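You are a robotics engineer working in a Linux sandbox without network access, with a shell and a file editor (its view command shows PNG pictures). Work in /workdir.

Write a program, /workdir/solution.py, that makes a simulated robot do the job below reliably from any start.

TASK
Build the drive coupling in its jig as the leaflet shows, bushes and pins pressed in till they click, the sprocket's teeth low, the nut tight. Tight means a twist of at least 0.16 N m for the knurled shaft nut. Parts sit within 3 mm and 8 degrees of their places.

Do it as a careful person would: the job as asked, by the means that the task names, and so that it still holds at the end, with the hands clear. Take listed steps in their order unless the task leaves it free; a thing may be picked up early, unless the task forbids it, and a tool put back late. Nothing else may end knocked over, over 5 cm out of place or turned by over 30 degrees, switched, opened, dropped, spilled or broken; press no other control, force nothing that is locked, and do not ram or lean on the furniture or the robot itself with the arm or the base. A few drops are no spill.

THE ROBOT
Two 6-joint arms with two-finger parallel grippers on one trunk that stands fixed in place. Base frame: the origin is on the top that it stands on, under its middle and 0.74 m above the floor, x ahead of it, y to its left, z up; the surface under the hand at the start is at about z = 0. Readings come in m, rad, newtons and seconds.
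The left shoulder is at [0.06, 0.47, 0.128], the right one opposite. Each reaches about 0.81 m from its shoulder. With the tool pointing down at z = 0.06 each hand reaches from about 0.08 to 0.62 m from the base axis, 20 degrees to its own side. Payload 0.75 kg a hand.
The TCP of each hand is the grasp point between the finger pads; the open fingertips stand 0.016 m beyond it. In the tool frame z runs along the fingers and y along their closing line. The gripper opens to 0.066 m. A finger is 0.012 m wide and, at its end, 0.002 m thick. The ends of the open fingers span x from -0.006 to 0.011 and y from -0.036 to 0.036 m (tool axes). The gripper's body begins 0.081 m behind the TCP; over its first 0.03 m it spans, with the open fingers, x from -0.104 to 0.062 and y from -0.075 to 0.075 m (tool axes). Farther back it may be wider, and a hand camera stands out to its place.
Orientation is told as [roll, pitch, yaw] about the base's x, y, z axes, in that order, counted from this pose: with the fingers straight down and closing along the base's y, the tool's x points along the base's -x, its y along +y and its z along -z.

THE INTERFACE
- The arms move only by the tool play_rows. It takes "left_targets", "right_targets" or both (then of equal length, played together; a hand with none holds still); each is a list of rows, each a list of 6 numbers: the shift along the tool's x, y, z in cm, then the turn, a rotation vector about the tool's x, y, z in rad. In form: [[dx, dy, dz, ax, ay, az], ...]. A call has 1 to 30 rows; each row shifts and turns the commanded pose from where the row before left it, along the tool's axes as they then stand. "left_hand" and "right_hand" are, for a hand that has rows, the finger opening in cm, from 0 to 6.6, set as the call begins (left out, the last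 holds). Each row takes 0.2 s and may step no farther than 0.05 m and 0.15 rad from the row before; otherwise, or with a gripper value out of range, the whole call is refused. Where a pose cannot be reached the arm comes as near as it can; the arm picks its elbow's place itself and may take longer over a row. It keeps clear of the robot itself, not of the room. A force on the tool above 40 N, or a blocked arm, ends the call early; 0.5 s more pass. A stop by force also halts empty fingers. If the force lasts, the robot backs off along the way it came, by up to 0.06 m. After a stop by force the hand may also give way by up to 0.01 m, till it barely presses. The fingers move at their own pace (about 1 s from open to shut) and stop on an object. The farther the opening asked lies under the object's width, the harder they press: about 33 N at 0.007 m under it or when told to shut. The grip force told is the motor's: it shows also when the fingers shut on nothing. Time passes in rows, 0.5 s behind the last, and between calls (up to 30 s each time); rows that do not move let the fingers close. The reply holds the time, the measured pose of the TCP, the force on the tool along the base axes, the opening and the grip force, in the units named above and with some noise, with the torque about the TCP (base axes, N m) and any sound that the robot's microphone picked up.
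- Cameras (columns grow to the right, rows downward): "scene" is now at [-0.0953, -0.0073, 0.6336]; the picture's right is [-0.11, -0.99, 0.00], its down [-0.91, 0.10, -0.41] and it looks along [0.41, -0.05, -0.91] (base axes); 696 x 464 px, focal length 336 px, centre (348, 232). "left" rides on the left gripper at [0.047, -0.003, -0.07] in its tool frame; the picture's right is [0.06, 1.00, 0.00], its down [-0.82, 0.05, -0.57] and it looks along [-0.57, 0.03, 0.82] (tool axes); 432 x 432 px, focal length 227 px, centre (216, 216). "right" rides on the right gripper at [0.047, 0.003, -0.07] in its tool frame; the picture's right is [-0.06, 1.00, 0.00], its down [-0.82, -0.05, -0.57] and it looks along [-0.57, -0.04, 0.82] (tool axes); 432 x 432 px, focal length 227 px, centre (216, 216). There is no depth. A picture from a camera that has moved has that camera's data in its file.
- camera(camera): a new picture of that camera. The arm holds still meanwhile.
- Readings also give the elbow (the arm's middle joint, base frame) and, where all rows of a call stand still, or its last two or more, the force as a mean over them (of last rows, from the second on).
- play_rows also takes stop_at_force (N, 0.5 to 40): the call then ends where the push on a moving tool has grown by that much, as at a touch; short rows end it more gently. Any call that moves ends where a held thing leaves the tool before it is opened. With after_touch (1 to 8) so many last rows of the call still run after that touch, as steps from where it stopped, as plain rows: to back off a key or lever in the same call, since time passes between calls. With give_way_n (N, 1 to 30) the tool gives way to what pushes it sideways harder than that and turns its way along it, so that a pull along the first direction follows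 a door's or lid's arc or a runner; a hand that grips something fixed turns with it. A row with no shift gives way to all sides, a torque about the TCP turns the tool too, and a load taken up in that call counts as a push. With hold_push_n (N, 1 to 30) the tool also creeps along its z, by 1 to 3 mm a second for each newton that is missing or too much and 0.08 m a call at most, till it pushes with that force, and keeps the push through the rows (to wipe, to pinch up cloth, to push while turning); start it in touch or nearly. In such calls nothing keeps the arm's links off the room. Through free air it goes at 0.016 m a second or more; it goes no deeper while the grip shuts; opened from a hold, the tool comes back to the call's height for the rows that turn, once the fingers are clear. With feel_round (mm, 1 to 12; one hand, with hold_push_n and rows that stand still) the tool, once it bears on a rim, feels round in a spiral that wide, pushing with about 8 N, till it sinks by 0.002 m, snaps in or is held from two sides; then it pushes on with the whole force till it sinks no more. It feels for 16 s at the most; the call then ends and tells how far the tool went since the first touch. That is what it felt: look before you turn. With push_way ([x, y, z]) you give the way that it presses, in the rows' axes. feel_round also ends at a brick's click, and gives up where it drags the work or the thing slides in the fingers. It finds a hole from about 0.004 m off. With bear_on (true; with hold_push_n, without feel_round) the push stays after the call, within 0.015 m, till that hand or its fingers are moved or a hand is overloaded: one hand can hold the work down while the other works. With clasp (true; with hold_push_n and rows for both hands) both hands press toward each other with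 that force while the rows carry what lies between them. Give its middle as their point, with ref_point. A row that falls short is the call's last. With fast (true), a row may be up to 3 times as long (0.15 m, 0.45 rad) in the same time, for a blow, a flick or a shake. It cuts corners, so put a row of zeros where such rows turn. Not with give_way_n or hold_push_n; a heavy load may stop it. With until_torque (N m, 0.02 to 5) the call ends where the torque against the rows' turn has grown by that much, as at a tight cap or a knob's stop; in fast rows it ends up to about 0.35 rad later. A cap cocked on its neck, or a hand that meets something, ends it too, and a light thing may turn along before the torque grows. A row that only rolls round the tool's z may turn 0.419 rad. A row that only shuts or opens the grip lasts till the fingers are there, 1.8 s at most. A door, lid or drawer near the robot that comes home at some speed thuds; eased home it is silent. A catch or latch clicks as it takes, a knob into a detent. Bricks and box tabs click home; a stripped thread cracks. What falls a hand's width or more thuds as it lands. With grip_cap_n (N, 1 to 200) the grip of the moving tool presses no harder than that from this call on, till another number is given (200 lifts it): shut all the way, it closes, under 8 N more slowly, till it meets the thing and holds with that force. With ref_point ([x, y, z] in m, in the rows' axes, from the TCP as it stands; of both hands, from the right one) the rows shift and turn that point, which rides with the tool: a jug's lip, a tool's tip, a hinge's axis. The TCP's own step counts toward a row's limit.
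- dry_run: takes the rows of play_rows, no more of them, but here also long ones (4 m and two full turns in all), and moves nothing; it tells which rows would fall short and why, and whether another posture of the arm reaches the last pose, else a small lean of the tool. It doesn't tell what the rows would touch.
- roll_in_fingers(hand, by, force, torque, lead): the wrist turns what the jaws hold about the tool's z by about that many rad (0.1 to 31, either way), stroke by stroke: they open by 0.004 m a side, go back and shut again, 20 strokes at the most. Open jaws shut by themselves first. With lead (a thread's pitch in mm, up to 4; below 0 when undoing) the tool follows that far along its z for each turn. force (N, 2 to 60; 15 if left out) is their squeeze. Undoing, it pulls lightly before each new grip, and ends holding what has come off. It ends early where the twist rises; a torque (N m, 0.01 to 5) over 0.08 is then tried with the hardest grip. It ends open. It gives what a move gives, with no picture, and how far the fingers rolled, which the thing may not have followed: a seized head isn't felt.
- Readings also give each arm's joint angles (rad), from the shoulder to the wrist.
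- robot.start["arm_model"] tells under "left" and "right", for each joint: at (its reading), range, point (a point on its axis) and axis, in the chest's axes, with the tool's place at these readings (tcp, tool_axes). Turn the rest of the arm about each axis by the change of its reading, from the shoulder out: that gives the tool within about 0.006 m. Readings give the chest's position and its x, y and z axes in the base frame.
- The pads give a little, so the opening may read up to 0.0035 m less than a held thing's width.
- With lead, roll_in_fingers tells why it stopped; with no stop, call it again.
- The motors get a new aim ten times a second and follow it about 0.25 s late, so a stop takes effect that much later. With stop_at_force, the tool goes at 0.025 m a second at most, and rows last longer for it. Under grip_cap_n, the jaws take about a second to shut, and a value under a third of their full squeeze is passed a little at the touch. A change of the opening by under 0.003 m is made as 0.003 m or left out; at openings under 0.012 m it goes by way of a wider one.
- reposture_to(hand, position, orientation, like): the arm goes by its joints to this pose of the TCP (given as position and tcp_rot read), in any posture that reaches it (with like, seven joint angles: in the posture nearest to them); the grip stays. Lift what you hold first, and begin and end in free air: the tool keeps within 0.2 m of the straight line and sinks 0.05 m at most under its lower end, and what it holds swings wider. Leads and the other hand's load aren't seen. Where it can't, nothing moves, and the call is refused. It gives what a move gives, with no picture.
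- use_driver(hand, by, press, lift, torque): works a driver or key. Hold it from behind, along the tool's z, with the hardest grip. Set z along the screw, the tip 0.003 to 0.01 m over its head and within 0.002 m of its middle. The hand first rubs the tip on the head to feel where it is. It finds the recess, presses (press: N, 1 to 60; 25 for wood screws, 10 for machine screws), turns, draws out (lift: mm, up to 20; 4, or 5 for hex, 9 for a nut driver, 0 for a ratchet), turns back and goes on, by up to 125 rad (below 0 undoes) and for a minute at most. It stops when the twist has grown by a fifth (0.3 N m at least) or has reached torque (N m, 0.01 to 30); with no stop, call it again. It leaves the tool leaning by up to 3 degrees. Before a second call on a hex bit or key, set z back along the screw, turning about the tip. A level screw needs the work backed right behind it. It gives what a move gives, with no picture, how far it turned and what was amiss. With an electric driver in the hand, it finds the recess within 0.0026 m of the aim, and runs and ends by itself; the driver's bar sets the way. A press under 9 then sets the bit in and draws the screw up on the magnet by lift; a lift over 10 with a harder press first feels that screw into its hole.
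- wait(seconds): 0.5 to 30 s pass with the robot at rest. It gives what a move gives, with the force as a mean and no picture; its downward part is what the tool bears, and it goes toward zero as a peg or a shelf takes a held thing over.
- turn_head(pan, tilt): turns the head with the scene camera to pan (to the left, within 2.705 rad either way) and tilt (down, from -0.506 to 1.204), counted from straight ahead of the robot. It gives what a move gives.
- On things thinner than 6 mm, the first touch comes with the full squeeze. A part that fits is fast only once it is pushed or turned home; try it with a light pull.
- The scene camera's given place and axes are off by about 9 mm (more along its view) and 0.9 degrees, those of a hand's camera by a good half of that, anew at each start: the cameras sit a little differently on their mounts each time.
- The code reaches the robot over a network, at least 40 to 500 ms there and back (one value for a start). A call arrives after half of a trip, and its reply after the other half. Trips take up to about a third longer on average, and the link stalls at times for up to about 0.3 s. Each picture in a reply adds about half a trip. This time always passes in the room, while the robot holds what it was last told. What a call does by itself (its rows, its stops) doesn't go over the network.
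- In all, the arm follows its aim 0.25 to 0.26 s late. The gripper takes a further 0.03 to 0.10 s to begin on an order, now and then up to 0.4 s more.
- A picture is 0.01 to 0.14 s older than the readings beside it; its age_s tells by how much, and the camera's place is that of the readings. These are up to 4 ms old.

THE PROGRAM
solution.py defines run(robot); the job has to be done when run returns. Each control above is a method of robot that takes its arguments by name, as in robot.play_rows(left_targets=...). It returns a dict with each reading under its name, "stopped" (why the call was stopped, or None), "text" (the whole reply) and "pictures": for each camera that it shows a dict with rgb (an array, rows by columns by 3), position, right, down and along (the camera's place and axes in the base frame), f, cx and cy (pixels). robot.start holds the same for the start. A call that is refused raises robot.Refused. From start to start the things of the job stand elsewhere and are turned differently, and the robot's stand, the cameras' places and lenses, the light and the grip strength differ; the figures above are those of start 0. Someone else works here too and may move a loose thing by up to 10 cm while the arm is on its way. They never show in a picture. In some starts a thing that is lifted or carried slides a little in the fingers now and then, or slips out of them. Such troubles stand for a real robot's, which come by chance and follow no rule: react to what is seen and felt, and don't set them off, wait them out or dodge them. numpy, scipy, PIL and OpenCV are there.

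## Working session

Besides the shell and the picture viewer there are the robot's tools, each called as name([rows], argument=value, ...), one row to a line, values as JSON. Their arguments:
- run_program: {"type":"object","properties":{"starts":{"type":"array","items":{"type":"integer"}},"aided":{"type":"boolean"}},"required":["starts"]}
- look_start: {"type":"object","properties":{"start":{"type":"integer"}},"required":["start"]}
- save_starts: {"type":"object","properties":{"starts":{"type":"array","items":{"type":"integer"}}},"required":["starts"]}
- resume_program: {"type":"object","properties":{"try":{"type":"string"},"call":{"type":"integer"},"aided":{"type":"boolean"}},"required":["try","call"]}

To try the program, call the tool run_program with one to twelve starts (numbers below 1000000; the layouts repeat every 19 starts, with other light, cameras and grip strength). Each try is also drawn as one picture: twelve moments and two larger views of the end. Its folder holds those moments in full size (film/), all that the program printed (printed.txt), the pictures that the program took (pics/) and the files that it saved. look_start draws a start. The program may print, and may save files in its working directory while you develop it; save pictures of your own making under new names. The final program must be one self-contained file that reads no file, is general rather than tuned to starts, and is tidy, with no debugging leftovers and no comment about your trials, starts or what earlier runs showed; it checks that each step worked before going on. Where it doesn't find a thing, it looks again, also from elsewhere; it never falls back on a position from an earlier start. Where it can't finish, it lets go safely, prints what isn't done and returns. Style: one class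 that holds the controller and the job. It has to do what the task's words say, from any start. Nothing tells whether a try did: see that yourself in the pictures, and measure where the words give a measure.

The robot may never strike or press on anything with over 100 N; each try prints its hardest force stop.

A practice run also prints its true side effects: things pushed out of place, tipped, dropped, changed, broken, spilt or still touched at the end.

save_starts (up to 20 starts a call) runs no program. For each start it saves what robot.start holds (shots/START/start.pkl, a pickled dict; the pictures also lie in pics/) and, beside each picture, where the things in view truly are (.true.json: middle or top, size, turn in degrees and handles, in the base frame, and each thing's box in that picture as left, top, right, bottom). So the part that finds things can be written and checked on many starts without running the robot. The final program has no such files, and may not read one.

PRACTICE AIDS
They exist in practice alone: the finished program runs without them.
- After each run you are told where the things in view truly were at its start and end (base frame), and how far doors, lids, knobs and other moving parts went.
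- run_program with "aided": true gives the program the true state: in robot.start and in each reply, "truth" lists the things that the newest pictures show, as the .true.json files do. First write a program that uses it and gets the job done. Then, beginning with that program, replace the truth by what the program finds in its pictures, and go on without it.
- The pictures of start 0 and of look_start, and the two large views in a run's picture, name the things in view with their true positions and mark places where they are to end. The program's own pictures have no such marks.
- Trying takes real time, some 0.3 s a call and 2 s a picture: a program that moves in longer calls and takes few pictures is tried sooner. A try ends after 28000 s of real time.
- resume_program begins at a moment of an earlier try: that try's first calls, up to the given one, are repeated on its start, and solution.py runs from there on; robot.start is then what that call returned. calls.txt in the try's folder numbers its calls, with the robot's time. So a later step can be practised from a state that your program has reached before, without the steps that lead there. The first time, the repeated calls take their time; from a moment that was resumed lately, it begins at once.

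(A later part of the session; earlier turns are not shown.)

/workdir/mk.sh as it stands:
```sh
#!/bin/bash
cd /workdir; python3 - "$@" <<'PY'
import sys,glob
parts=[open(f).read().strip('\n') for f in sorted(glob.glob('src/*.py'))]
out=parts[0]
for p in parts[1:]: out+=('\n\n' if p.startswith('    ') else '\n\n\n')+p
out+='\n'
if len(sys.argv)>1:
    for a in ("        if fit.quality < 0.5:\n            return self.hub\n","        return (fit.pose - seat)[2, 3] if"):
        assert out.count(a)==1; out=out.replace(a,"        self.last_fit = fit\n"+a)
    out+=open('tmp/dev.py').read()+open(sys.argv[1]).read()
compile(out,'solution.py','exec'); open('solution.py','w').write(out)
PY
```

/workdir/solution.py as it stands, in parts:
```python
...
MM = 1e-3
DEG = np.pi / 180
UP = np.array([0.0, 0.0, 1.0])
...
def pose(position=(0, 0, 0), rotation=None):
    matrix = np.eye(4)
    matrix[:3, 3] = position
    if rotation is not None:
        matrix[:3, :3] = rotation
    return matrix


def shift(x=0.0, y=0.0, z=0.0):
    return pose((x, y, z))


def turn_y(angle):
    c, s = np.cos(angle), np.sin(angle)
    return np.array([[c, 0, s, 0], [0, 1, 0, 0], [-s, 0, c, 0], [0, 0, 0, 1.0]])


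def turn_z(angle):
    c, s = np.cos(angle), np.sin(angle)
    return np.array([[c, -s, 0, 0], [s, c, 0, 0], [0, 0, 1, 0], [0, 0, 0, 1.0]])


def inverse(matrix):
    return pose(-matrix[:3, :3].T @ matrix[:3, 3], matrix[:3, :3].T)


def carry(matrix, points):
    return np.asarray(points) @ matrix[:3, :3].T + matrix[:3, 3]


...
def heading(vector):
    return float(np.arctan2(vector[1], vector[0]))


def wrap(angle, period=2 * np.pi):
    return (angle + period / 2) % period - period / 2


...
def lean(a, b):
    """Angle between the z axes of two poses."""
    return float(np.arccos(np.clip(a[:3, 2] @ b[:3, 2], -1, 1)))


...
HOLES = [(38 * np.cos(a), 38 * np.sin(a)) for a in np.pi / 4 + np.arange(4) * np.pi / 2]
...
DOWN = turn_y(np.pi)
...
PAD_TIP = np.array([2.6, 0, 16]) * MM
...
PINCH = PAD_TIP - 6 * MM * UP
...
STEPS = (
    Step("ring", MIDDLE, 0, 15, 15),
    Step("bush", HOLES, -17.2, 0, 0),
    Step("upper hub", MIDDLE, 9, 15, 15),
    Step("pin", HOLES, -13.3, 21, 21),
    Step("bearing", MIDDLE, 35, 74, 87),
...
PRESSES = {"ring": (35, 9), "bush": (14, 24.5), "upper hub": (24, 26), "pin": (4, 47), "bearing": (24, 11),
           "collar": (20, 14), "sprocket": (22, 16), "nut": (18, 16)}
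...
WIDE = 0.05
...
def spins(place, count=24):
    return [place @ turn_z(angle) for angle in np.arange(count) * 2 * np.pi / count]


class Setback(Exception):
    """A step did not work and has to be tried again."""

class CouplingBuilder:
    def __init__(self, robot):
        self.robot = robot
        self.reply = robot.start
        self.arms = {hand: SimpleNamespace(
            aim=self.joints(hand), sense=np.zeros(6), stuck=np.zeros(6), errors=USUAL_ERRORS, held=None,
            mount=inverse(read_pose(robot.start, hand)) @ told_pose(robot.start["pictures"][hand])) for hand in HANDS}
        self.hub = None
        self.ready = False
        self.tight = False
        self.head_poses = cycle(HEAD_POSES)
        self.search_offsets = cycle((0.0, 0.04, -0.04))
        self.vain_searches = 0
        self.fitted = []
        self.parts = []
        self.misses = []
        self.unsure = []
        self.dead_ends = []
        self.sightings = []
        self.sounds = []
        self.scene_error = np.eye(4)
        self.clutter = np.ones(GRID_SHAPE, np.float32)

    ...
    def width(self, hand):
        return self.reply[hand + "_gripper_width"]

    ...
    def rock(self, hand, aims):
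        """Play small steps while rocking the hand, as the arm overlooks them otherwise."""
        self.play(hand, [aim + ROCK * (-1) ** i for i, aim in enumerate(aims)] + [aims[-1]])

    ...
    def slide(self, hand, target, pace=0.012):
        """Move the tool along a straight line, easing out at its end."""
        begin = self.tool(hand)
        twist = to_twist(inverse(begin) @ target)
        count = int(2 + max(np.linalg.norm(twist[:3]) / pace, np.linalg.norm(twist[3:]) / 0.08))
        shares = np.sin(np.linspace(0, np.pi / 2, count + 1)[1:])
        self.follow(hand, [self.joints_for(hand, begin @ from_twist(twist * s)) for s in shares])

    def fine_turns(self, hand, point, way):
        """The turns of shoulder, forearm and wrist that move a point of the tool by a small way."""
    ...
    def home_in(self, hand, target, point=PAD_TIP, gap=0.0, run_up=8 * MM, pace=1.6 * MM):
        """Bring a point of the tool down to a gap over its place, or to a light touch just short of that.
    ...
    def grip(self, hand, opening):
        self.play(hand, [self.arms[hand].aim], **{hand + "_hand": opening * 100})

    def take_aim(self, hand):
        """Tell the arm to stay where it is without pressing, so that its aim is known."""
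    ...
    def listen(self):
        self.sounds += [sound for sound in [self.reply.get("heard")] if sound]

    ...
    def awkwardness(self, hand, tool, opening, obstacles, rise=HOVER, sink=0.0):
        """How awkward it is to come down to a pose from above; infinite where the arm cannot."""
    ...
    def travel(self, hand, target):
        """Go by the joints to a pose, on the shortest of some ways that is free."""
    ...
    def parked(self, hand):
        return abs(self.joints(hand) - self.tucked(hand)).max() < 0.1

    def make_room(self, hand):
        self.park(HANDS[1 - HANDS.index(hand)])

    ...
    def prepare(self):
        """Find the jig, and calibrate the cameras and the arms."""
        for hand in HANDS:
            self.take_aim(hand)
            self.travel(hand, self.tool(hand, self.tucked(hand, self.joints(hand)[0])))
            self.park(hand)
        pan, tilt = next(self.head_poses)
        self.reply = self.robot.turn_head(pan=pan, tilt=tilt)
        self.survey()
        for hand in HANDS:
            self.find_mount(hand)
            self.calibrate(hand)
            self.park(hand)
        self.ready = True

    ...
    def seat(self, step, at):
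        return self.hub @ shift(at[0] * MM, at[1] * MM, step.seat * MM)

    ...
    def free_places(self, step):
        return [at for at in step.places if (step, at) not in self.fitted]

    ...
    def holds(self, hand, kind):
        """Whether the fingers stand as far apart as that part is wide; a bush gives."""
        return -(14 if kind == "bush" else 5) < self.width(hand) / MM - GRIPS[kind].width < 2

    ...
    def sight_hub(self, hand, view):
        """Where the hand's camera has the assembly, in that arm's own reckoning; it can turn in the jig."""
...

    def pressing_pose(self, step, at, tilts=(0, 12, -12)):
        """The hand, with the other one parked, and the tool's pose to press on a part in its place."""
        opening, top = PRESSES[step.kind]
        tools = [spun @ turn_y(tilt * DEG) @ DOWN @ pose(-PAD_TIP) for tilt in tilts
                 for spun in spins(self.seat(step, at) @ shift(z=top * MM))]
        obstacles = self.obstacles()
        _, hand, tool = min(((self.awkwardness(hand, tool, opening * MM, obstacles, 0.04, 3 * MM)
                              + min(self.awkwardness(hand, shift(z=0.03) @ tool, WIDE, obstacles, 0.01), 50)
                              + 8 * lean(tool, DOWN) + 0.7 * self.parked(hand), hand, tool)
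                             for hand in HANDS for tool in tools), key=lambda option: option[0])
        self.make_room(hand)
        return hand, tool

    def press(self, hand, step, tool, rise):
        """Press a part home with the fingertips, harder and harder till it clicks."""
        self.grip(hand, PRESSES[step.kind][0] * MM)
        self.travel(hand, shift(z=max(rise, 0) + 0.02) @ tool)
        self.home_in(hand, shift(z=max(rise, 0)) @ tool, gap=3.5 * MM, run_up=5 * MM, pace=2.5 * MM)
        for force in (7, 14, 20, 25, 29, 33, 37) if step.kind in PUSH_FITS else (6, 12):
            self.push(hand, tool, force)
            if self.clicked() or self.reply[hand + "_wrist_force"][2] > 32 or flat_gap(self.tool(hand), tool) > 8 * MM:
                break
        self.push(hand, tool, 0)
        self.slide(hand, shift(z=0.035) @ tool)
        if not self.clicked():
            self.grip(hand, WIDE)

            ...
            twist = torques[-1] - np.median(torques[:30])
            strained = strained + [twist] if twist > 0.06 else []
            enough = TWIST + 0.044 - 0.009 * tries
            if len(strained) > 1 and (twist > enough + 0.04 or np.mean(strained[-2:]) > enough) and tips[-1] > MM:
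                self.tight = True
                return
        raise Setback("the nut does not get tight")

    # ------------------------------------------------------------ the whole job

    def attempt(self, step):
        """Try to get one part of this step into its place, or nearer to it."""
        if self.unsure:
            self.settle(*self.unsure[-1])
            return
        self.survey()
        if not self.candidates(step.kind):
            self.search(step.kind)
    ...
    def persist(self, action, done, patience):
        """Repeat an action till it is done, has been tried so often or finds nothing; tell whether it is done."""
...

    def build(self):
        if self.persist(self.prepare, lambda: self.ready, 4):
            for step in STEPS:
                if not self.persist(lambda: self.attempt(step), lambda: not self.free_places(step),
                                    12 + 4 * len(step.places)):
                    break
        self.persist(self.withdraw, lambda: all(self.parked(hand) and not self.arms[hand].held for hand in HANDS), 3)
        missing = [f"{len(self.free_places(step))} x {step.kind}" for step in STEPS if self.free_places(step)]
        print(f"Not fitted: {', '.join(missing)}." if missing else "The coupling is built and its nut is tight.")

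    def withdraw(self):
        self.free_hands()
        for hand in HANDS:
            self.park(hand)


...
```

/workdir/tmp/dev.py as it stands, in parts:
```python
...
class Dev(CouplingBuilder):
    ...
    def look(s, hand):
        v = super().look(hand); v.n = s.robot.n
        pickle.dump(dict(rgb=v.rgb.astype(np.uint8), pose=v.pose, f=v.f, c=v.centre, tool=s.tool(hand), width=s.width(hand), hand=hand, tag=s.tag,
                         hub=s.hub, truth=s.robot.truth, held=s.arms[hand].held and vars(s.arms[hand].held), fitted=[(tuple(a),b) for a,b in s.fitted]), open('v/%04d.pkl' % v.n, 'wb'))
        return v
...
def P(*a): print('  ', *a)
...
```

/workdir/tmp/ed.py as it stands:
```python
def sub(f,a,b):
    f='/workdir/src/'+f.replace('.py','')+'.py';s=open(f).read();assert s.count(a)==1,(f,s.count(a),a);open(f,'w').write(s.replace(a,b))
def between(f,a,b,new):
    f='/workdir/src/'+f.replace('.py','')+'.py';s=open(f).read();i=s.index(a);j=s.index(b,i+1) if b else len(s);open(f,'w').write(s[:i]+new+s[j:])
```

```bash
cd /workdir && cat > tmp/e1.py <<'EOF'
from ed import *
between('i_fit','    def pressing_pose(','    def press(','''    def reach_for(self, spots, opening, tilts):
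        """The hand, with the other one parked, and the tool's pose to bring the fingertips down to one of some spots."""
        tools = [spun @ turn_y(tilt * DEG) @ DOWN @ pose(-PAD_TIP)
                 for tilt in tilts for spot in spots for spun in spins(spot)]
        obstacles = self.obstacles()
        _, hand, tool = min(((self.awkwardness(hand, tool, opening, obstacles, 0.04, 3 * MM)
                              + min(self.awkwardness(hand, shift(z=0.03) @ tool, WIDE, obstacles, 0.01), 50)
                              + 8 * lean(tool, DOWN) + 0.7 * self.parked(hand), hand, tool)
                             for hand in HANDS for tool in tools), key=lambda option: option[0])
        self.make_room(hand)
        return hand, tool

    def pressing_pose(self, step, at, tilts=(0, 12, -12)):
        opening, top = PRESSES[step.kind]
        return self.reach_for([self.seat(step, at) @ shift(z=top * MM)], opening * MM, tilts)

''')
sub('i_fit','''    # ------------------------------------------------------------ the whole job
''','''    def askew(self):
        """How far the assembly has turned in the jig, as it may when the nut comes tight."""
        return wrap(heading(self.hub[:3, 0]) - self.square)

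    def straighten(self):
        """Turn the assembly back in the jig by a pin's head, so that the nut is not disturbed."""
        pins, opening = next(step for step in STEPS if step.kind == "pin"), 0.028
        hand, tool = self.reach_for([self.seat(pins, at) @ shift(z=37 * MM) for at in HOLES], opening,
                                    (0, 12, -12, 24, -24))
        on_hub = inverse(self.hub) @ tool
        self.grip(hand, WIDE)
        self.travel(hand, shift(z=0.04) @ tool)
        hub = self.sight_hub(hand, self.look(hand))
        self.grip(hand, opening)
        self.slide(hand, shift(z=0.018) @ hub @ on_hub)
        self.home_in(hand, hub @ on_hub, run_up=10 * MM, pace=3 * MM)
        self.grip(hand, 0.0)
        if not self.holds(hand, "pin"):
            raise Setback("the fingers missed the pin")
        arm, goal = self.arms[hand], carry(hub @ turn_z(-self.askew()) @ on_hub, PINCH)
        along = np.cross(UP, goal - hub[:3, 3])
        along /= np.linalg.norm(along)
        for _ in range(12):
            miss = along @ (goal - carry(self.tool(hand), PINCH))
            if abs(miss) < 0.7 * MM:
                break
            aim = arm.aim + self.fine_turns(hand, PINCH, along * np.clip(0.7 * miss, -2 * MM, 2 * MM))
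            self.rock(hand, [aim, aim])
        self.take_aim(hand)
        self.grip(hand, opening)
        self.slide(hand, shift(z=0.04) @ self.tool(hand))
        self.grip(hand, WIDE)
        self.sight_hub(hand, self.look(hand))

    # ------------------------------------------------------------ the whole job
''')
between('i_fit','    def build(self):','    def withdraw(','''    def build(self):
        built = self.persist(self.prepare, lambda: self.ready, 4) and all(
            self.persist(lambda: self.attempt(step), lambda: not self.free_places(step), 12 + 4 * len(step.places))
            for step in STEPS)
        if built and not self.persist(self.straighten, lambda: abs(self.askew()) < 3.5 * DEG, 4):
            print(f"The coupling is still turned by {abs(self.askew()) / DEG:.0f} degrees in its jig.")
        self.persist(self.withdraw, lambda: all(self.parked(hand) and not self.arms[hand].held for hand in HANDS), 3)
        missing = [f"{len(self.free_places(step))} x {step.kind}" for step in STEPS if self.free_places(step)]
        print("The coupling is built and its nut is tight." if built else f"Not fitted: {', '.join(missing)}.")

''')
sub('g_job','''        self.hub = None
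        self.ready = False
''','''        self.hub = None
        self.square = None
''')
sub('g_job','''        self.ready = True''','''        self.square = heading(self.hub[:3, 0])''')
sub('i_fit','lambda: self.ready, 4)','lambda: self.square is not None, 4)')
EOF
cd tmp && python3 e1.py; cd ..; ./mk.sh; awk 'length>120' solution.py; grep -n "ready" solution.py tmp/dev.py
cat > tmp/x10.py <<'EOF'
@hook
def _straighten(s, go):
    a = s.askew(); n = s.robot.n; s.st = []
    try: go()
    finally:
        y = [round(wrap(t['yaw'], 90)) for t in s.robot.truth if 'coupling hub' in t['name']]
        P('STRAIGHTEN', n, s.robot.n, '%.1f -> %.1f' % (a / DEG, s.askew() / DEG), 'true', y, ' '.join(s.st)); s.st = None
Dev.st = None
@hook
def _rock(s, go, hand, aims):
    go()
    if s.st is not None and s.width(hand) < 0.02:
        d = carry(inverse(s.hub), carry(s.tool(hand), PINCH))
        s.st.append('(%.1f r%.1f z%.1f F%.0f,%.0f,%.0f)' % (wrap(heading(d) - np.pi / 4, np.pi / 2) / DEG, np.hypot(*d[:2]) * 1e3, d[2] * 1e3, *s.reply[hand + '_wrist_force']))
@hook
def _reach_for(s, go, spots, opening, tilts):
    hand, tool = r = go()
    if len(spots) > 1: P('REACH', hand, 'lean %.0f' % (lean(tool, DOWN) / DEG), 'cost %.1f' % s.awkwardness(hand, tool, opening, s.obstacles(), 0.04, 3 * MM))
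    return r
def run(robot):
    s = Dev(robot)
    try:
        s.build(); sq = s.square
        for off in (-12, 0):
            s.square = sq + off * DEG; P('STRAIGHTEN to', off)
            s.persist(s.straighten, lambda: abs(s.askew()) < 3.5 * DEG, 4)
        s.withdraw()
    except Exception: print(traceback.format_exc()[-450:])
EOF
./mk.sh tmp/x10.py
```

```text
        """The hand, with the other one parked, and the tool's pose to bring the fingertips down to one of some spots."""
```

run_program(starts=[112,113,114,115,116,117], aided=true)

```text
start 112: the program ran to its end; ended at 1882 s after 1130 calls; force stops 0; side effects: none; picture: runs/035_start112/film.png
truly, at the start (base frame, m): bronze thrust ring middle [0.43, 0.147, 0.005], turned 0.0 degrees; upper coupling hub middle [0.39, 0.451, 0.039], turned -1.0 degrees; ball bearing middle [0.483, -0.181, 0.006], turned 25.0 degrees; brass distance collar middle [0.191, -0.231, 0.007], turned -173.0 degrees; chain sprocket middle [0.06, -0.098, 0.008], turned 176.0 degrees; rubber bush middle [0.197, 0.175, 0.012], turned 129.0 degrees; drive pin middle [0.209, 0.023, 0.007], turned 153.0 degrees; rubber bush middle [0.383, 0.3, 0.012], turned -160.0 degrees; drive pin middle [0.28, -0.091, 0.007], turned -158.0 degrees; rubber bush middle [0.167, 0.254, 0.012], turned -56.0 degrees; drive pin middle [0.261, -0.191, 0.007], turned -70.0 degrees; rubber bush middle [0.231, 0.442, 0.012], turned 91.0 degrees; drive pin middle [0.553, -0.17, 0.007], turned -63.0 degrees; knurled shaft nut middle [0.362, 0.002, 0.008], turned 132.0 degrees; lower coupling hub middle [0.31, 0.1, 0.043], turned -90.0 degrees; pin block middle [0.39, -0.14, 0.015], turned -90.0 degrees
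truly, at the end (base frame, m): upper coupling hub middle [0.31, 0.101, 0.106], turned -92.0 degrees; ball bearing middle [0.31, 0.101, 0.099], turned 97.0 degrees; chain sprocket middle [0.311, 0.101, 0.126], turned -144.0 degrees; drive pin middle [0.336, 0.073, 0.069], turned -90.0 degrees; drive pin middle [0.282, 0.075, 0.069], turned -174.0 degrees; drive pin middle [0.338, 0.127, 0.069], turned 55.0 degrees; drive pin middle [0.284, 0.129, 0.069], turned 160.0 degrees; knurled shaft nut middle [0.31, 0.101, 0.142], turned 1.0 degrees; ear defenders middle [0.61, -0.4, 0.041], turned -20.0 degrees; parts bin middle [0.59, 0.62, 0.063], turned -92.0 degrees; pin block middle [0.39, -0.14, 0.015], turned -90.0 degrees; lower coupling hub middle [0.31, 0.101, 0.043], turned -92.0 degrees

start 113: the program ran to its end; ended at 1680 s after 962 calls; force stops 0; side effects: none; picture: runs/035_start113/film.png
truly, at the start (base frame, m): bronze thrust ring middle [0.184, 0.147, 0.005], turned -61.0 degrees; upper coupling hub middle [0.503, 0.383, 0.039], turned -54.0 degrees; ball bearing middle [0.57, -0.266, 0.006], turned 167.0 degrees; brass distance collar middle [0.245, -0.133, 0.007], turned -117.0 degrees; chain sprocket middle [0.17, -0.082, 0.008], turned 145.0 degrees; rubber bush middle [0.093, 0.163, 0.012], turned -53.0 degrees; drive pin middle [0.366, -0.343, 0.007], turned -158.0 degrees; rubber bush middle [0.318, 0.305, 0.012], turned 8.0 degrees; drive pin middle [0.481, 0.02, 0.007], turned -89.0 degrees; rubber bush middle [0.425, 0.165, 0.012], turned 177.0 degrees; drive pin middle [0.359, -0.219, 0.007], turned -51.0 degrees; rubber bush middle [0.256, 0.361, 0.012], turned 139.0 degrees; drive pin middle [0.085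, -0.113, 0.007], turned 154.0 degrees; knurled shaft nut middle [0.47, 0.077, 0.008], turned 16.0 degrees; lower coupling hub middle [0.36, 0.05, 0.043], turned -90.0 degrees; pin block middle [0.44, -0.19, 0.015], turned -90.0 degrees
truly, at the end (base frame, m): upper coupling hub middle [0.36, 0.049, 0.106], turned -90.0 degrees; ball bearing middle [0.36, 0.049, 0.099], turned 107.0 degrees; chain sprocket middle [0.36, 0.049, 0.126], turned 160.0 degrees; drive pin middle [0.387, 0.022, 0.069], turned -49.0 degrees; drive pin middle [0.333, 0.076, 0.069], turned 161.0 degrees; drive pin middle [0.333, 0.022, 0.069], turned 179.0 degrees; knurled shaft nut middle [0.36, 0.049, 0.142], turned 6.0 degrees; pin block middle [0.44, -0.19, 0.015], turned -90.0 degrees; ear defenders middle [0.66, -0.45, 0.041], turned -20.0 degrees; parts bin middle [0.64, 0.57, 0.063], turned -92.0 degrees

start 114: the program ran to its end; ended at 1660 s after 1009 calls; force stops 0; side effects: none; picture: runs/035_start114/film.png
truly, at the start (base frame, m): bronze thrust ring middle [0.465, 0.053, 0.005], turned -46.0 degrees; upper coupling hub middle [0.386, 0.205, 0.039], turned 179.0 degrees; ball bearing middle [0.175, 0.0, 0.006], turned 164.0 degrees; brass distance collar middle [0.106, -0.12, 0.007], turned -110.0 degrees; chain sprocket middle [0.265, -0.163, 0.008], turned 26.0 degrees; rubber bush middle [0.195, 0.239, 0.012], turned 93.0 degrees; drive pin middle [0.25, -0.271, 0.007], turned -180.0 degrees; rubber bush middle [0.211, 0.342, 0.012], turned 84.0 degrees; drive pin middle [0.401, -0.081, 0.007], turned 104.0 degrees; rubber bush middle [0.262, 0.311, 0.012], turned 134.0 degrees; drive pin middle [0.4, 0.062, 0.007], turned 35.0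 degrees; rubber bush middle [0.201, 0.143, 0.012], turned 103.0 degrees; drive pin middle [0.315, -0.294, 0.007], turned -137.0 degrees; knurled shaft nut middle [0.309, -0.442, 0.008], turned -56.0 degrees; lower coupling hub middle [0.31, 0.0, 0.043], turned -90.0 degrees; pin block middle [0.39, -0.24, 0.015], turned -90.0 degrees
truly, at the end (base frame, m): upper coupling hub middle [0.311, 0.001, 0.106], turned -91.0 degrees; ball bearing middle [0.311, 0.001, 0.099], turned 148.0 degrees; chain sprocket middle [0.311, 0.001, 0.126], turned 33.0 degrees; drive pin middle [0.338, 0.027, 0.069], turned 34.0 degrees; drive pin middle [0.284, 0.028, 0.069], turned 153.0 degrees; drive pin middle [0.337, -0.027, 0.069], turned -61.0 degrees; rubber bush middle [0.338, 0.026, 0.054], turned -166.0 degrees; drive pin middle [0.283, -0.026, 0.069], turned -140.0 degrees; knurled shaft nut middle [0.311, 0.001, 0.142], turned -6.0 degrees; pin block middle [0.39, -0.24, 0.015], turned -90.0 degrees; parts bin middle [0.59, 0.52, 0.063], turned -92.0 degrees; ear defenders middle [0.61, -0.5, 0.041], turned -20.0 degrees

start 115: the program ran to its end; ended at 1786 s after 1060 calls; force stops 0; side effects: none; picture: runs/035_start115/film.png
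truly, at the start (base frame, m): bronze thrust ring middle [0.098, -0.053, 0.005], turned -61.0 degrees; upper coupling hub middle [0.366, 0.334, 0.039], turned 139.0 degrees; ball bearing middle [0.156, 0.172, 0.006], turned 83.0 degrees; brass distance collar middle [0.21, -0.212, 0.007], turned 9.0 degrees; chain sprocket middle [0.176, -0.119, 0.008], turned -164.0 degrees; rubber bush middle [0.109, 0.35, 0.012], turned 175.0 degrees; drive pin middle [0.4, -0.337, 0.007], turned -102.0 degrees; rubber bush middle [0.071, 0.223, 0.012], turned -26.0 degrees; drive pin middle [0.013, -0.107, 0.007], turned -65.0 degrees; rubber bush middle [0.198, 0.12, 0.012], turned -100.0 degrees; drive pin middle [0.371, 0.038, 0.007], turned -103.0 degrees; rubber bush middle [0.315, 0.163, 0.012], turned 138.0 degrees; drive pin middle [0.338, -0.006, 0.007], turned 117.0 degrees; knurled shaft nut middle [0.029, -0.174, 0.008], turned -128.0 degrees; lower coupling hub middle [0.21, 0.0, 0.043], turned -90.0 degrees; pin block middle [0.29, -0.24, 0.015], turned -90.0 degrees
truly, at the end (base frame, m): upper coupling hub middle [0.21, -0.001, 0.106], turned 88.0 degrees; chain sprocket middle [0.21, -0.001, 0.126], turned -138.0 degrees; drive pin middle [0.184, 0.027, 0.069], turned 157.0 degrees; drive pin middle [0.182, -0.027, 0.069], turned -172.0 degrees; drive pin middle [0.238, 0.025, 0.069], turned 31.0 degrees; drive pin middle [0.236, -0.029, 0.069], turned -43.0 degrees; knurled shaft nut middle [0.21, -0.001, 0.142], turned -138.0 degrees; parts bin middle [0.49, 0.52, 0.063], turned -92.0 degrees; ear defenders middle [0.51, -0.5, 0.041], turned -20.0 degrees; pin block middle [0.29, -0.24, 0.015], turned -90.0 degrees

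start 116: the program ran to its end; ended at 1813 s after 1046 calls; force stops 0; side effects: none; picture: runs/035_start116/film.png
truly, at the start (base frame, m): bronze thrust ring middle [0.317, 0.042, 0.005], turned 151.0 degrees; upper coupling hub middle [0.277, 0.433, 0.039], turned 49.0 degrees; ball bearing middle [0.319, 0.241, 0.006], turned 37.0 degrees; brass distance collar middle [0.291, -0.288, 0.007], turned -132.0 degrees; chain sprocket middle [0.103, -0.288, 0.008], turned 99.0 degrees; rubber bush middle [0.079, 0.213, 0.012], turned -134.0 degrees; drive pin middle [0.161, -0.118, 0.007], turned -72.0 degrees; rubber bush middle [0.099, 0.344, 0.012], turned -39.0 degrees; drive pin middle [0.176, -0.057, 0.007], turned 173.0 degrees; rubber bush middle [0.139, 0.203, 0.012], turned 156.0 degrees; drive pin middle [0.232, -0.156, 0.007], turned -48.0 degrees; rubber bush middle [0.049, 0.281, 0.012], turned 39.0 degrees; drive pin middle [0.185, -0.208, 0.007], turned 6.0 degrees; knurled shaft nut middle [0.124, -0.17, 0.008], turned 86.0 degrees; lower coupling hub middle [0.21, 0.1, 0.043], turned -90.0 degrees; leaflet middle [0.503, 0.121, 0.133], turned -84.0 degrees
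truly, at the end (base frame, m): upper coupling hub middle [0.21, 0.101, 0.106], turned 2.0 degrees; ball bearing middle [0.21, 0.101, 0.099], turned 29.0 degrees; chain sprocket middle [0.21, 0.101, 0.126], turned 45.0 degrees; drive pin middle [0.238, 0.075, 0.069], turned -65.0 degrees; drive pin middle [0.184, 0.073, 0.069], turned -47.0 degrees; drive pin middle [0.182, 0.127, 0.069], turned 161.0 degrees; drive pin middle [0.236, 0.128, 0.069], turned 50.0 degrees; knurled shaft nut middle [0.21, 0.101, 0.142], turned 87.0 degrees; ear defenders middle [0.51, -0.4, 0.041], turned -20.0 degrees; parts bin middle [0.49, 0.62, 0.063], turned -92.0 degrees; pin block middle [0.29, -0.14, 0.015], turned -90.0 degrees; lower coupling hub middle [0.21, 0.101, 0.043], turned -89.0 degrees; leaflet middle [0.503, 0.121, 0.133], turned -84.0 degrees

start 117: the program ran to its end; ended at 2008 s after 1086 calls; force stops 0; side effects: none; picture: runs/035_start117/film.png
truly, at the start (base frame, m): bronze thrust ring middle [0.111, 0.197, 0.005], turned -108.0 degrees; upper coupling hub middle [0.332, 0.152, 0.039], turned 71.0 degrees; ball bearing middle [0.343, -0.187, 0.006], turned 82.0 degrees; brass distance collar middle [0.395, 0.038, 0.007], turned 166.0 degrees; chain sprocket middle [0.293, -0.444, 0.008], turned -24.0 degrees; rubber bush middle [0.213, -0.038, 0.012], turned 53.0 degrees; drive pin middle [0.335, -0.333, 0.007], turned -86.0 degrees; rubber bush middle [0.448, 0.008, 0.012], turned 88.0 degrees; drive pin middle [0.509, -0.305, 0.007], turned 38.0 degrees; rubber bush middle [0.216, 0.255, 0.012], turned 4.0 degrees; drive pin middle [0.255, -0.308, 0.007], turned 63.0 degrees; rubber bush middle [0.437, 0.207,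 0.012], turned 65.0 degrees; drive pin middle [0.556, -0.381, 0.007], turned -5.0 degrees; knurled shaft nut middle [0.473, -0.09, 0.008], turned 108.0 degrees; lower coupling hub middle [0.36, -0.05, 0.043], turned -90.0 degrees; pin block middle [0.44, -0.29, 0.015], turned -90.0 degrees
truly, at the end (base frame, m): upper coupling hub middle [0.361, -0.05, 0.106], turned -90.0 degrees; ball bearing middle [0.361, -0.05, 0.099], turned 81.0 degrees; brass distance collar middle [0.361, -0.05, 0.111], turned -150.0 degrees; chain sprocket middle [0.361, -0.05, 0.126], turned 22.0 degrees; drive pin middle [0.388, -0.023, 0.069], turned 71.0 degrees; drive pin middle [0.334, -0.023, 0.069], turned 139.0 degrees; drive pin middle [0.388, -0.076, 0.069], turned -77.0 degrees; drive pin middle [0.334, -0.077, 0.069], turned -138.0 degrees; knurled shaft nut middle [0.361, -0.05, 0.142], turned 101.0 degrees; pin block middle [0.44, -0.29, 0.015], turned -90.0 degrees; parts bin middle [0.64, 0.47, 0.063], turned -92.0 degrees; ear defenders middle [0.66, -0.55, 0.041], turned -20.0 degrees
```

```bash
cd /workdir; for d in runs/035_*; do echo "== $d"; sed -n '/NUT n/,$p' $d/out.txt | grep -v "^   inspect\|^   grip\|^== " | cut -c1-330; done; python3 tmp/sum.py 035_start 150 | grep -v "out of reach" | uniq -c | grep -i "=====\|setback\|SEARCH\|PUT BACK\|Trace"
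```

```text
== runs/035_start112
   NUT n 75 base 0.14 [-0.02  0.02  0.01  0.02  0.11  0.17  0.21  0.25] tip 4.0 Fz 10.6 hub yaw -0
   hub 983 q 0.93 [-0.4  0.6 -1.3  0.  -0.3 -4.5]
   REACH left lean 0 cost 2.3
   hub 986 q 0.74 [-0.3  0.9 -0.1 -0.1  0.1  0.2]
   hub 1010 q 0.74 [-0.3  1.4 -0.4 -0.   0.2  2.3]
   STRAIGHTEN 983 1010 -4.6 -> -2.1 true [-2, -2] (0.9 r36.9 z29.7 F2,-4,4) (0.9 r36.8 z29.8 F-4,4,0) (1.5 r36.6 z29.8 F-2,-2,1) (1.7 r36.6 z29.9 F0,-1,2) (2.0 r36.6 z29.8 F-6,4,-1) (2.2 r36.5 z29.8 F-5,2,0) (3.1 r36.6 z30.0 F-5,2,-0) (3.5 r36.6 z30.1 F-4,1,1) (3.5 r36.7 z30.1 F-6,4,0) (3.6 r36.7 z30.1 F-1,-3,0) (3.6 r36.7 z30.1
The coupling is built and its nut is tight.
   STRAIGHTEN to -12
   REACH left lean 0 cost 2.3
   hub 1017 q 0.72 [-0.1  1.4 -0.4  0.   0.2  0. ]
   hub 1041 q 0.72 [-0.6 -0.  -0.3 -0.   0.2 -5.4]
   STRAIGHTEN 1014 1041 9.9 -> 4.5 true [-7, -7] (1.1 r36.6 z29.5 F-4,6,1) (1.1 r36.7 z29.5 F-6,9,0) (-0.0 r37.1 z29.6 F-1,5,2) (-0.3 r37.0 z29.6 F2,1,3) (-0.5 r37.1 z29.5 F1,4,3) (-0.9 r37.1 z29.6 F-1,6,-0) (-2.3 r36.7 z29.8 F-3,9,-1) (-2.7 r36.9 z29.7 F-3,10,0) (-3.4 r37.1 z29.7 F4,1,4) (-4.0 r37.1 z29.9 F1,5,1) (-4.8 r37.4 z2
   REACH left lean 0 cost 2.3
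   hub 1044 q 0.71 [-0.7 -0.2 -0.2  0.   0.3 -0. ]
   hub 1068 q 0.71 [-0.5 -0.2 -0.6 -0.   0.1 -2.4]
   STRAIGHTEN 1041 1068 4.5 -> 2.1 true [-10, -9] (-0.8 r37.0 z28.8 F-4,7,1) (-0.8 r37.0 z28.8 F-1,4,1) (-0.9 r37.1 z28.9 F2,-1,3) (-0.9 r37.1 z28.8 F-0,3,0) (-0.8 r37.0 z28.9 F-1,5,-1) (-1.0 r37.1 z28.9 F7,-5,5) (-1.0 r37.2 z28.8 F4,-1,3) (-1.0 r37.1 z28.9 F2,3,2) (-1.2 r37.0 z29.0 F2,4,3) (-1.9 r36.9 z28.9 F4,4,1) (-2.3 r36.9 
   STRAIGHTEN to 0
   REACH left lean 0 cost 2.3
   hub 1071 q 0.75 [-0.7 -0.  -0.2 -0.1  0.3  0. ]
   hub 1097 q 0.76 [ 0.   1.4 -0.2 -0.1  0.3  3.2]
   STRAIGHTEN 1068 1097 -9.9 -> -6.7 true [-7, -7] (-0.4 r37.1 z26.8 F-2,4,0) (-0.2 r37.1 z26.8 F-4,5,-0) (0.4 r37.1 z27.0 F-4,3,0) (0.5 r37.0 z27.0 F-3,2,1) (1.0 r37.0 z27.0 F-4,1,1) (2.0 r36.6 z27.0 F-4,0,1) (3.3 r36.5 z27.0 F-6,2,0) (4.8 r36.6 z27.2 F-2,-3,2) (4.9 r36.5 z27.3 F-4,0,-1) (5.0 r36.5 z27.4 F-6,2,0) (4.9 r36.6 z27
   REACH left lean 0 cost 2.3
   hub 1100 q 0.72 [-0.2  1.3 -0.4 -0.1  0.3 -0. ]
   hub 1126 q 0.76 [ 0.2  1.3 -0.3 -0.1  0.3  4.7]
   STRAIGHTEN 1097 1126 -6.7 -> -2.0 true [-2, -2] (1.8 r36.8 z28.6 F0,0,2) (2.0 r36.7 z28.7 F-6,8,0) (2.0 r36.8 z28.6 F2,-6,3) (2.1 r36.8 z28.6 F2,-7,4) (2.2 r36.8 z28.7 F-4,3,-0) (2.2 r36.7 z28.7 F-3,-0,0) (2.1 r36.7 z28.9 F-3,-1,0) (2.0 r36.8 z28.7 F-6,1,1) (2.2 r36.8 z28.9 F-4,-2,0) (2.5 r36.8 z28.9 F-1,-8,1) (4.0 r36.8 z29.
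== runs/035_start113
   NUT n 75 base 0.14 [0.03 0.   0.02 0.01 0.1  0.14 0.22 0.27] tip 3.6 Fz 16.2 hub yaw 3
   hub 905 q 0.88 [ 0.4 -0.3 -0.4 -0.  -0.2 -2.3]
The coupling is built and its nut is tight.
   STRAIGHTEN to -12
   REACH left lean 0 cost 2.4
   hub 912 q 0.72 [ 0.4 -0.3 -0.5  0.2 -0.  -0. ]
   hub 935 q 0.78 [  0.8  -0.6  -0.5   0.1  -0.1 -11.1]
   STRAIGHTEN 909 935 12.6 -> 1.5 true [-11, -10] (-1.2 r37.9 z29.0 F-1,2,5) (-3.1 r38.2 z28.7 F-7,10,1) (-4.8 r38.3 z28.7 F1,-0,5) (-6.9 r38.4 z28.5 F-3,5,6) (-9.2 r38.1 z28.5 F1,0,8) (-11.9 r38.3 z28.4 F4,-4,9) (-12.7 r38.4 z28.5 F-3,6,5)
   STRAIGHTEN to 0
   REACH left lean 0 cost 2.4
   hub 939 q 0.70 [ 0.7 -0.8 -0.4  0.  -0.2  0.2]
   hub 958 q 0.75 [ 0.3 -0.9 -0.5 -0.1  0.2  9.9]
   STRAIGHTEN 935 958 -10.5 -> -0.4 true [0, -1] (2.0 r38.0 z28.7 F-0,1,5) (2.0 r38.0 z28.7 F-7,11,1) (4.1 r37.9 z28.8 F-1,2,6) (5.3 r38.2 z28.7 F-8,13,3) (11.4 r38.9 z28.6 F-1,-2,7)
== runs/035_start114
   NUT n 75 base 0.12 [-0.01 -0.03 -0.02  0.03  0.07  0.17  0.2   0.24] tip 6.3 Fz 8.5 hub yaw 1
   hub 919 q 0.86 [ 0.2  0.4 -0.6  0.1  0.1 -3.3]
The coupling is built and its nut is tight.
   STRAIGHTEN to -12
   REACH right lean 0 cost 2.5
   hub 926 q 0.78 [ 0.   0.2 -0.6  0.  -0.1  0.1]
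   hub 956 q 0.72 [ -0.7  -0.1  -0.6   0.1   0.2 -10.6]
   STRAIGHTEN 923 956 9.8 -> -0.6 true [-12, -12] (-0.2 r38.2 z29.6 F-4,-8,0) (-0.3 r38.2 z29.6 F1,0,2) (-2.4 r38.7 z29.5 F5,5,4) (-3.8 r38.6 z29.3 F0,0,0) (-6.1 r38.3 z29.5 F1,1,1) (-8.7 r38.4 z29.7 F2,1,0) (-11.0 r38.2 z29.8 F1,1,-1) (-11.1 r38.2 z29.8 F4,6,2) (-11.0 r38.2 z29.8 F2,2,2) (-11.0 r38.2 z29.8 F-1,-1,1) (-11.0 r38.
   STRAIGHTEN to 0
   REACH right lean 0 cost 2.5
   hub 959 q 0.74 [-0.6 -0.1 -0.6 -0.2  0.3  0. ]
   hub 980 q 0.67 [ 0.5  1.  -0.4  0.2 -0.   7.5]
   STRAIGHTEN 956 980 -12.6 -> -5.1 true [-5, -4] (2.1 r36.9 z26.8 F2,2,7) (2.3 r36.9 z27.1 F-0,-1,5) (5.1 r36.4 z26.8 F-2,-2,5) (7.2 r36.4 z26.9 F-6,-10,3) (8.2 r36.4 z26.9 F-0,-2,7) (9.3 r36.4 z26.6 F-7,-12,4) (10.8 r36.8 z26.6 F-5,-9,6) (11.0 r36.8 z26.6 F-5,-8,6)
   REACH right lean 0 cost 2.5
   hub 983 q 0.76 [ 0.5  0.6 -0.9 -0.1 -0.1 -0.1]
   hub 1005 q 0.72 [ 0.6  0.9 -0.5  0.  -0.1  3.9]
   STRAIGHTEN 980 1005 -5.1 -> -1.3 true [-1, -2] (1.9 r37.8 z28.4 F-3,-4,4) (3.1 r37.4 z28.5 F1,1,5) (3.6 r37.5 z28.4 F-6,-10,2) (5.9 r38.0 z28.4 F-1,1,9)
== runs/035_start115
   NUT n 73 base 0.13 [ 0.   -0.02 -0.01 -0.02  0.03  0.12  0.18  0.25] tip 7.0 Fz 14.7 hub yaw -1
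   hub 1003 q 0.87 [ 0.7  0.2 -0.4  0.1 -0.1 -2.1]
The coupling is built and its nut is tight.
   STRAIGHTEN to -12
   REACH left lean 0 cost 2.4
   hub 1011 q 0.68 [ 0.5 -0.5 -0.6 -0.2 -0.1  0.3]
   hub 1030 q 0.69 [-0.4  0.1 -0.6 -0.1 -0.  -6.7]
   STRAIGHTEN 1007 1030 9.2 -> 2.8 true [-9, -9] (0.9 r37.5 z29.1 F-2,6,-0) (-1.3 r37.3 z29.0 F-2,8,-1) (-1.3 r37.1 z28.9 F2,-9,4) (-3.0 r37.7 z28.8 F1,-4,0) (-6.4 r37.8 z28.9 F2,-3,0) (-8.4 r37.8 z29.1 F1,-1,-0)
   STRAIGHTEN to 0
   REACH left lean 0 cost 2.4
   hub 1033 q 0.67 [-0.3  0.4 -0.4  0.   0.  -0.1]
   hub 1056 q 0.69 [ 0.2 -1.1 -0.7 -0.1 -0.   6.8]
   STRAIGHTEN 1030 1056 -9.2 -> -2.4 true [-2, -3] (-0.4 r38.1 z29.5 F-1,4,2) (-0.0 r38.1 z29.4 F-3,13,-1) (2.3 r38.3 z29.3 F0,-1,8) (3.4 r38.3 z29.4 F-2,5,4) (5.3 r38.6 z29.5 F-2,5,5) (6.6 r38.8 z29.3 F-2,3,7) (8.0 r38.7 z29.4 F-5,16,2)
== runs/035_start116
   NUT n 74 base 0.14 [ 0.04 -0.03  0.03  0.04  0.05  0.12  0.16  0.32] tip 4.7 Fz 15.7 hub yaw -0
   hub 928 q 0.93 [ 0.6  0.2 -0.4  0.  -0.1 -2.5]
The coupling is built and its nut is tight.
   STRAIGHTEN to -12
   REACH left lean 0 cost 2.3
   hub 935 q 0.75 [ 0.8 -0.1 -0.   0.1  0.2  0. ]
   hub 962 q 0.72 [ 0.  -0.4 -0.3  0.1  0.2 -5.3]
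   STRAIGHTEN 932 962 8.8 -> 3.5 true [-9, -8] (1.5 r38.3 z28.5 F-1,4,1) (1.4 r38.4 z28.4 F1,1,5) (1.2 r38.4 z28.4 F3,1,5) (1.1 r38.5 z28.3 F0,5,3) (0.5 r38.7 z28.3 F1,7,1) (-0.2 r38.8 z28.3 F4,-2,6) (-1.0 r38.8 z28.4 F1,8,1) (-1.7 r38.9 z28.3 F5,1,4) (-2.7 r38.9 z28.2 F4,2,6) (-3.7 r38.8 z28.2 F3,5,3) (-4.8 r38.9 z28.4 F5,3,4) 
   REACH left lean 0 cost 2.3
   hub 965 q 0.72 [-0.  -0.7 -0.   0.1  0.3 -0.1]
   hub 989 q 0.75 [-0.1 -0.4 -0.3  0.1  0.3 -3.5]
   STRAIGHTEN 962 989 3.5 -> -0.1 true [-12, -12] (-0.4 r39.8 z30.0 F-2,6,1) (-0.5 r39.9 z29.9 F1,1,2) (-0.4 r40.2 z30.1 F-1,3,2) (-0.5 r40.2 z30.1 F1,2,4) (-0.3 r40.3 z30.1 F-1,7,1) (-0.5 r40.4 z30.0 F3,0,5) (-0.6 r40.6 z30.1 F2,3,2) (-0.9 r40.6 z30.1 F4,-0,5) (-1.7 r40.5 z30.1 F3,4,2) (-2.2 r40.5 z30.2 F2,7,2) (-2.1 r40.4 z30.
   STRAIGHTEN to 0
   REACH left lean 0 cost 2.3
   hub 992 q 0.72 [-0.3 -0.7 -0.2  0.2  0.3  0. ]
   hub 1016 q 0.74 [ 0.7  1.  -0.2  0.1  0.3  5.5]
   STRAIGHTEN 989 1016 -12.1 -> -6.6 true [-6, -7] (-0.6 r39.1 z30.1 F-2,5,-0) (0.6 r38.6 z29.9 F-2,4,-1) (1.3 r38.3 z30.0 F-3,3,0) (2.7 r37.7 z30.1 F-3,3,-0) (3.4 r37.8 z30.2 F-2,1,0) (4.2 r38.1 z30.1 F0,-8,1) (4.7 r38.1 z30.1 F-4,2,0) (5.1 r38.1 z30.1 F-3,-0,0) (5.2 r38.0 z30.3 F-4,-2,-1) (6.2 r37.5 z30.6 F-4,-1,-0) (6.8 r37.4
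   REACH left lean 0 cost 2.3
   hub 1019 q 0.73 [0.7 1.1 0.1 0.1 0.3 0.1]
   hub 1042 q 0.77 [ 0.2  1.  -0.1  0.1  0.2  8.1]
   STRAIGHTEN 1016 1042 -6.6 -> 1.5 true [2, 1] (2.1 r37.3 z28.9 F-1,1,3) (2.2 r37.3 z28.9 F-2,3,1) (2.2 r37.2 z29.0 F-1,-2,1) (2.2 r37.2 z29.0 F-4,2,-0) (2.3 r37.1 z29.0 F-2,-2,1) (2.7 r37.1 z29.1 F-4,2,-0) (2.6 r37.0 z29.2 F-4,-0,0) (2.9 r37.0 z29.4 F-1,-8,-0) (3.7 r36.9 z29.5 F-2,-5,-0) (5.8 r36.8 z29.7 F-3,-6,-0) (9.4 r36.4 
== runs/035_start117
   NUT n 73 base 0.14 [-0.02  0.03 -0.02  0.03  0.1   0.14  0.19  0.24] tip 7.1 Fz 10.5 hub yaw -1
   hub 1009 q 0.89 [ 0.2 -0.3 -0.7  0.1  0.1 -0.4]
The coupling is built and its nut is tight.
   STRAIGHTEN to -12
   REACH right lean 0 cost 2.4
   hub 1016 q 0.70 [ 0.1  0.2 -0.3  0.2 -0.   0.1]
   hub 1036 q 0.69 [ -0.9   0.1   0.2   0.2   0.  -10.3]
   STRAIGHTEN 1013 1036 11.7 -> 1.5 true [-10, -10] (-0.1 r38.1 z28.6 F-1,-1,1) (-1.6 r38.1 z28.5 F-4,-4,1) (-2.6 r38.2 z28.7 F1,0,0) (-6.8 r38.4 z28.5 F-5,-6,1) (-8.0 r38.0 z28.5 F3,2,-0) (-10.9 r38.2 z29.0 F-4,-4,0)
   STRAIGHTEN to 0
   REACH right lean 0 cost 2.5
   hub 1039 q 0.78 [-0.7 -0.1 -0.1  0.1  0.   0. ]
   hub 1061 q 0.76 [ 0.4  1.2 -0.   0.2 -0.1  6.7]
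   STRAIGHTEN 1036 1061 -10.5 -> -3.7 true [-4, -4] (0.4 r37.8 z29.6 F-4,-5,0) (2.9 r37.9 z29.7 F2,2,6) (3.6 r37.8 z29.8 F-2,-2,5) (5.2 r37.5 z29.7 F-2,-3,4) (7.9 r37.6 z29.5 F-5,-5,4) (8.7 r37.6 z29.5 F-5,-7,2)
   REACH right lean 0 cost 2.4
   hub 1064 q 0.70 [ 0.5  1.2  0.1  0.2 -0.   0. ]
   hub 1082 q 0.75 [ 0.6  1.  -0.   0.  -0.1  3.8]
   STRAIGHTEN 1061 1082 -3.7 -> 0.1 true [0, 0] (1.7 r37.9 z28.2 F-7,-10,0) (2.2 r38.0 z28.2 F-8,-9,3) (2.4 r38.0 z28.2 F-8,-10,2) (5.1 r38.2 z28.2 F-1,-1,9)
      1 ===== 035_start112
      1   Setback: the bearing is not where it was.
      1 ===== 035_start113
      1 ===== 035_start114
      1 ===== 035_start115
      1   Setback: the left arm was stopped: stopped in row 5 (left hand): the held thing left the tool; the commanded pose is now the measured one.
      1   SEARCH ring 62 92 [([0.05, -0.06])]
      1   Setback: the pin has to be taken another way.
      1   Setback: the pin has to be taken another way.
      1 ===== 035_start116
      1   Setback: the collar is not where it was.
      1   Setback: the right arm was stopped: stopped in row 5 (right hand): the held thing left the tool; the commanded pose is now the measured one.
      1   Setback: the right arm was stopped: stopped in row 8 (right hand): the held thing left the tool; the commanded pose is now the measured one.
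      1 ===== 035_start117
      1   Setback: the pin has to be taken another way.
```

```bash
cd /workdir && cat > tmp/e1.py <<'EOF'
from ed import *
sub('i_fit','''"""The hand, with the other one parked, and the tool's pose to bring the fingertips down to one of some spots."""''','''"""The hand, with the other one parked, and the tool's pose to bring the fingertips to one of some spots."""''')
sub('i_fit','''        _, hand, tool = min(((self.awkwardness(hand, tool, opening, obstacles, 0.04, 3 * MM)
                              + min(self.awkwardness(hand, shift(z=0.03) @ tool, WIDE, obstacles, 0.01), 50)
                              + 8 * lean(tool, DOWN) + 0.7 * self.parked(hand), hand, tool)
                             for hand in HANDS for tool in tools), key=lambda option: option[0])
''','''        cost, hand, tool = min(((self.awkwardness(hand, tool, opening, obstacles, 0.04, 3 * MM)
                                 + min(self.awkwardness(hand, shift(z=0.03) @ tool, WIDE, obstacles, 0.01), 50)
                                 + 8 * lean(tool, DOWN) + 0.7 * self.parked(hand), hand, tool)
                                for hand in HANDS for tool in tools), key=lambda option: option[0])
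        if not np.isfinite(cost):
            raise Setback("neither hand has room at the jig")
''')
sub('g_job','''        self.sounds += [sound for sound in [self.reply.get("heard")] if sound]''','''        if self.reply.get("heard"):
            self.sounds.append(self.reply["heard"])''')
sub('g_job','''class CouplingBuilder:
''','''class CouplingBuilder:
    """Leads both arms by their joints, and does the job with them."""

''')
EOF
cd tmp && python3 e1.py; cd ..; ./mk.sh; awk 'length>120' solution.py; wc -l solution.py
python3 - <<'EOF'
import ast,re,collections
src=open('/workdir/solution.py').read();t=ast.parse(src)
names=collections.Counter(re.findall(r'[A-Za-z_]\w*',src))
defs=set()
for n in ast.walk(t):
    if isinstance(n,(ast.FunctionDef,ast.ClassDef)): defs.add(n.name)
    if isinstance(n,ast.alias): defs.add(n.asname or n.name)
for n in t.body:
    if isinstance(n,ast.Assign):
        for x in ast.walk(n.targets[0]):
            if isinstance(x,ast.Name): defs.add(x.id)
print('used once:',[d for d in defs if names[d]<2])
for f in ast.walk(t):
    if isinstance(f,ast.FunctionDef):
        st={x.id for x in ast.walk(f) if isinstance(x,ast.Name) and isinstance(x.ctx,ast.Store)}|{a.arg for a in f.args.args}
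        ld={x.id for x in ast.walk(f) if isinstance(x,ast.Name) and isinstance(x.ctx,ast.Load)}
        u=st-ld-{'_','self'}
        if u: print(f.name,u)
EOF
grep -n "truth\|open(\|pickle\|start [0-9]\|trial\|debug\|TODO" solution.py; grep -n "print(" solution.py; grep -n "^\s*#" solution.py | cut -c1-140
```

```text
1883 solution.py
used once: ['__init__', 'run']
1862:                print(f"Setback: {setback}.")
1871:            print(f"The coupling is still turned by {abs(self.askew()) / DEG:.0f} degrees in its jig.")
1874:        print("The coupling is built and its nut is tight." if built else f"Not fitted: {', '.join(missing)}.")
25:# ---------------------------------------------------------------- poses
96:# ---------------------------------------------------------------- parts
98:# A shape is a set of upright cylinders, plus circles drawn on their faces and straight edges.
99:# A cylinder's `edges` name those that show in a picture: t(op), b(ottom), s(ides).
100:# A line with a depth tops a wall, whose foot is the outline where the wall faces the eye.
101:# `squash` scales a soft shape along its y.
147:# The lower hub's origin is on its face; every other part's is under its foot.
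177:# How each part can rest on the bench: its poses over the spot under its middle. It is fitted from
178:# the first; each of the others, as after a fall, is a quarter turn from the one before.
192:# From a pin that lies on the bench to one whose shank rests on the jig's plate.
195:# Corners of a finger's silhouette, from its outer edge round the tip to its inner edge; y
196:# counts from the pad.
208:# ---------------------------------------------------------------- pictures
212:# `quality` is the share of an outline that lies on edges; `evidence` also grows with its length.
466:# ---------------------------------------------------------------- arms
468:# Joints: waist, shoulder, elbow, forearm roll, wrist pitch, wrist roll.
535:# ---------------------------------------------------------------- finding parts
537:# Ranges of light, warmth and ruddiness that tell the parts' materials apart.
681:# ---------------------------------------------------------------- free room
683:# Obstacles are upright columns: x, y, radius, bottom, top.
692:# Between the fingertips: the middle of the pads, the spot that the hand rolls about, and where the pads pinch.
777:# ---------------------------------------------------------------- the job
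779:# Where the fingertips end above a part's foot and the width that they hold there (in mm), the
780:# part's mass, and the tool's leans from the part's axis at the jig (in degrees, with their costs).
794:# Further leans for merely moving a part on the bench; a lying one can also be taken a little from the side.
799:# A fallen part is taken at the first lean and set down in its next stance at the second; it tips the rest of the way.
802:# The leaflet's steps: the part, its places on the lower hub, and the heights over the hub's face
803:# of its foot when it is home, when it begins to fit, and when it clears all (in mm).
818:# How far apart the fingertips stand to press on a part, and how high over its foot (in mm).
822:# The joints trail their aims by a droop for each N m of weight and by the play of their friction.
830:# An arm's errors: six joint offsets, the fingers' place on the wrist, and the sag of three joints.
834:# The nut: the twist that counts as tight (N m), its pitch, the turn that runs it down, and one stroke of the wrist.
902:    # ------------------------------------------------------------ where the arms are
924:    # ------------------------------------------------------------ moving
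1051:    # ------------------------------------------------------------ finding a way
1142:    # ------------------------------------------------------------ looking
1312:    # ------------------------------------------------------------ taking and setting down
1537:    # ------------------------------------------------------------ fitting
1709:    # ------------------------------------------------------------ the nut
1820:    # ------------------------------------------------------------ the whole job
```

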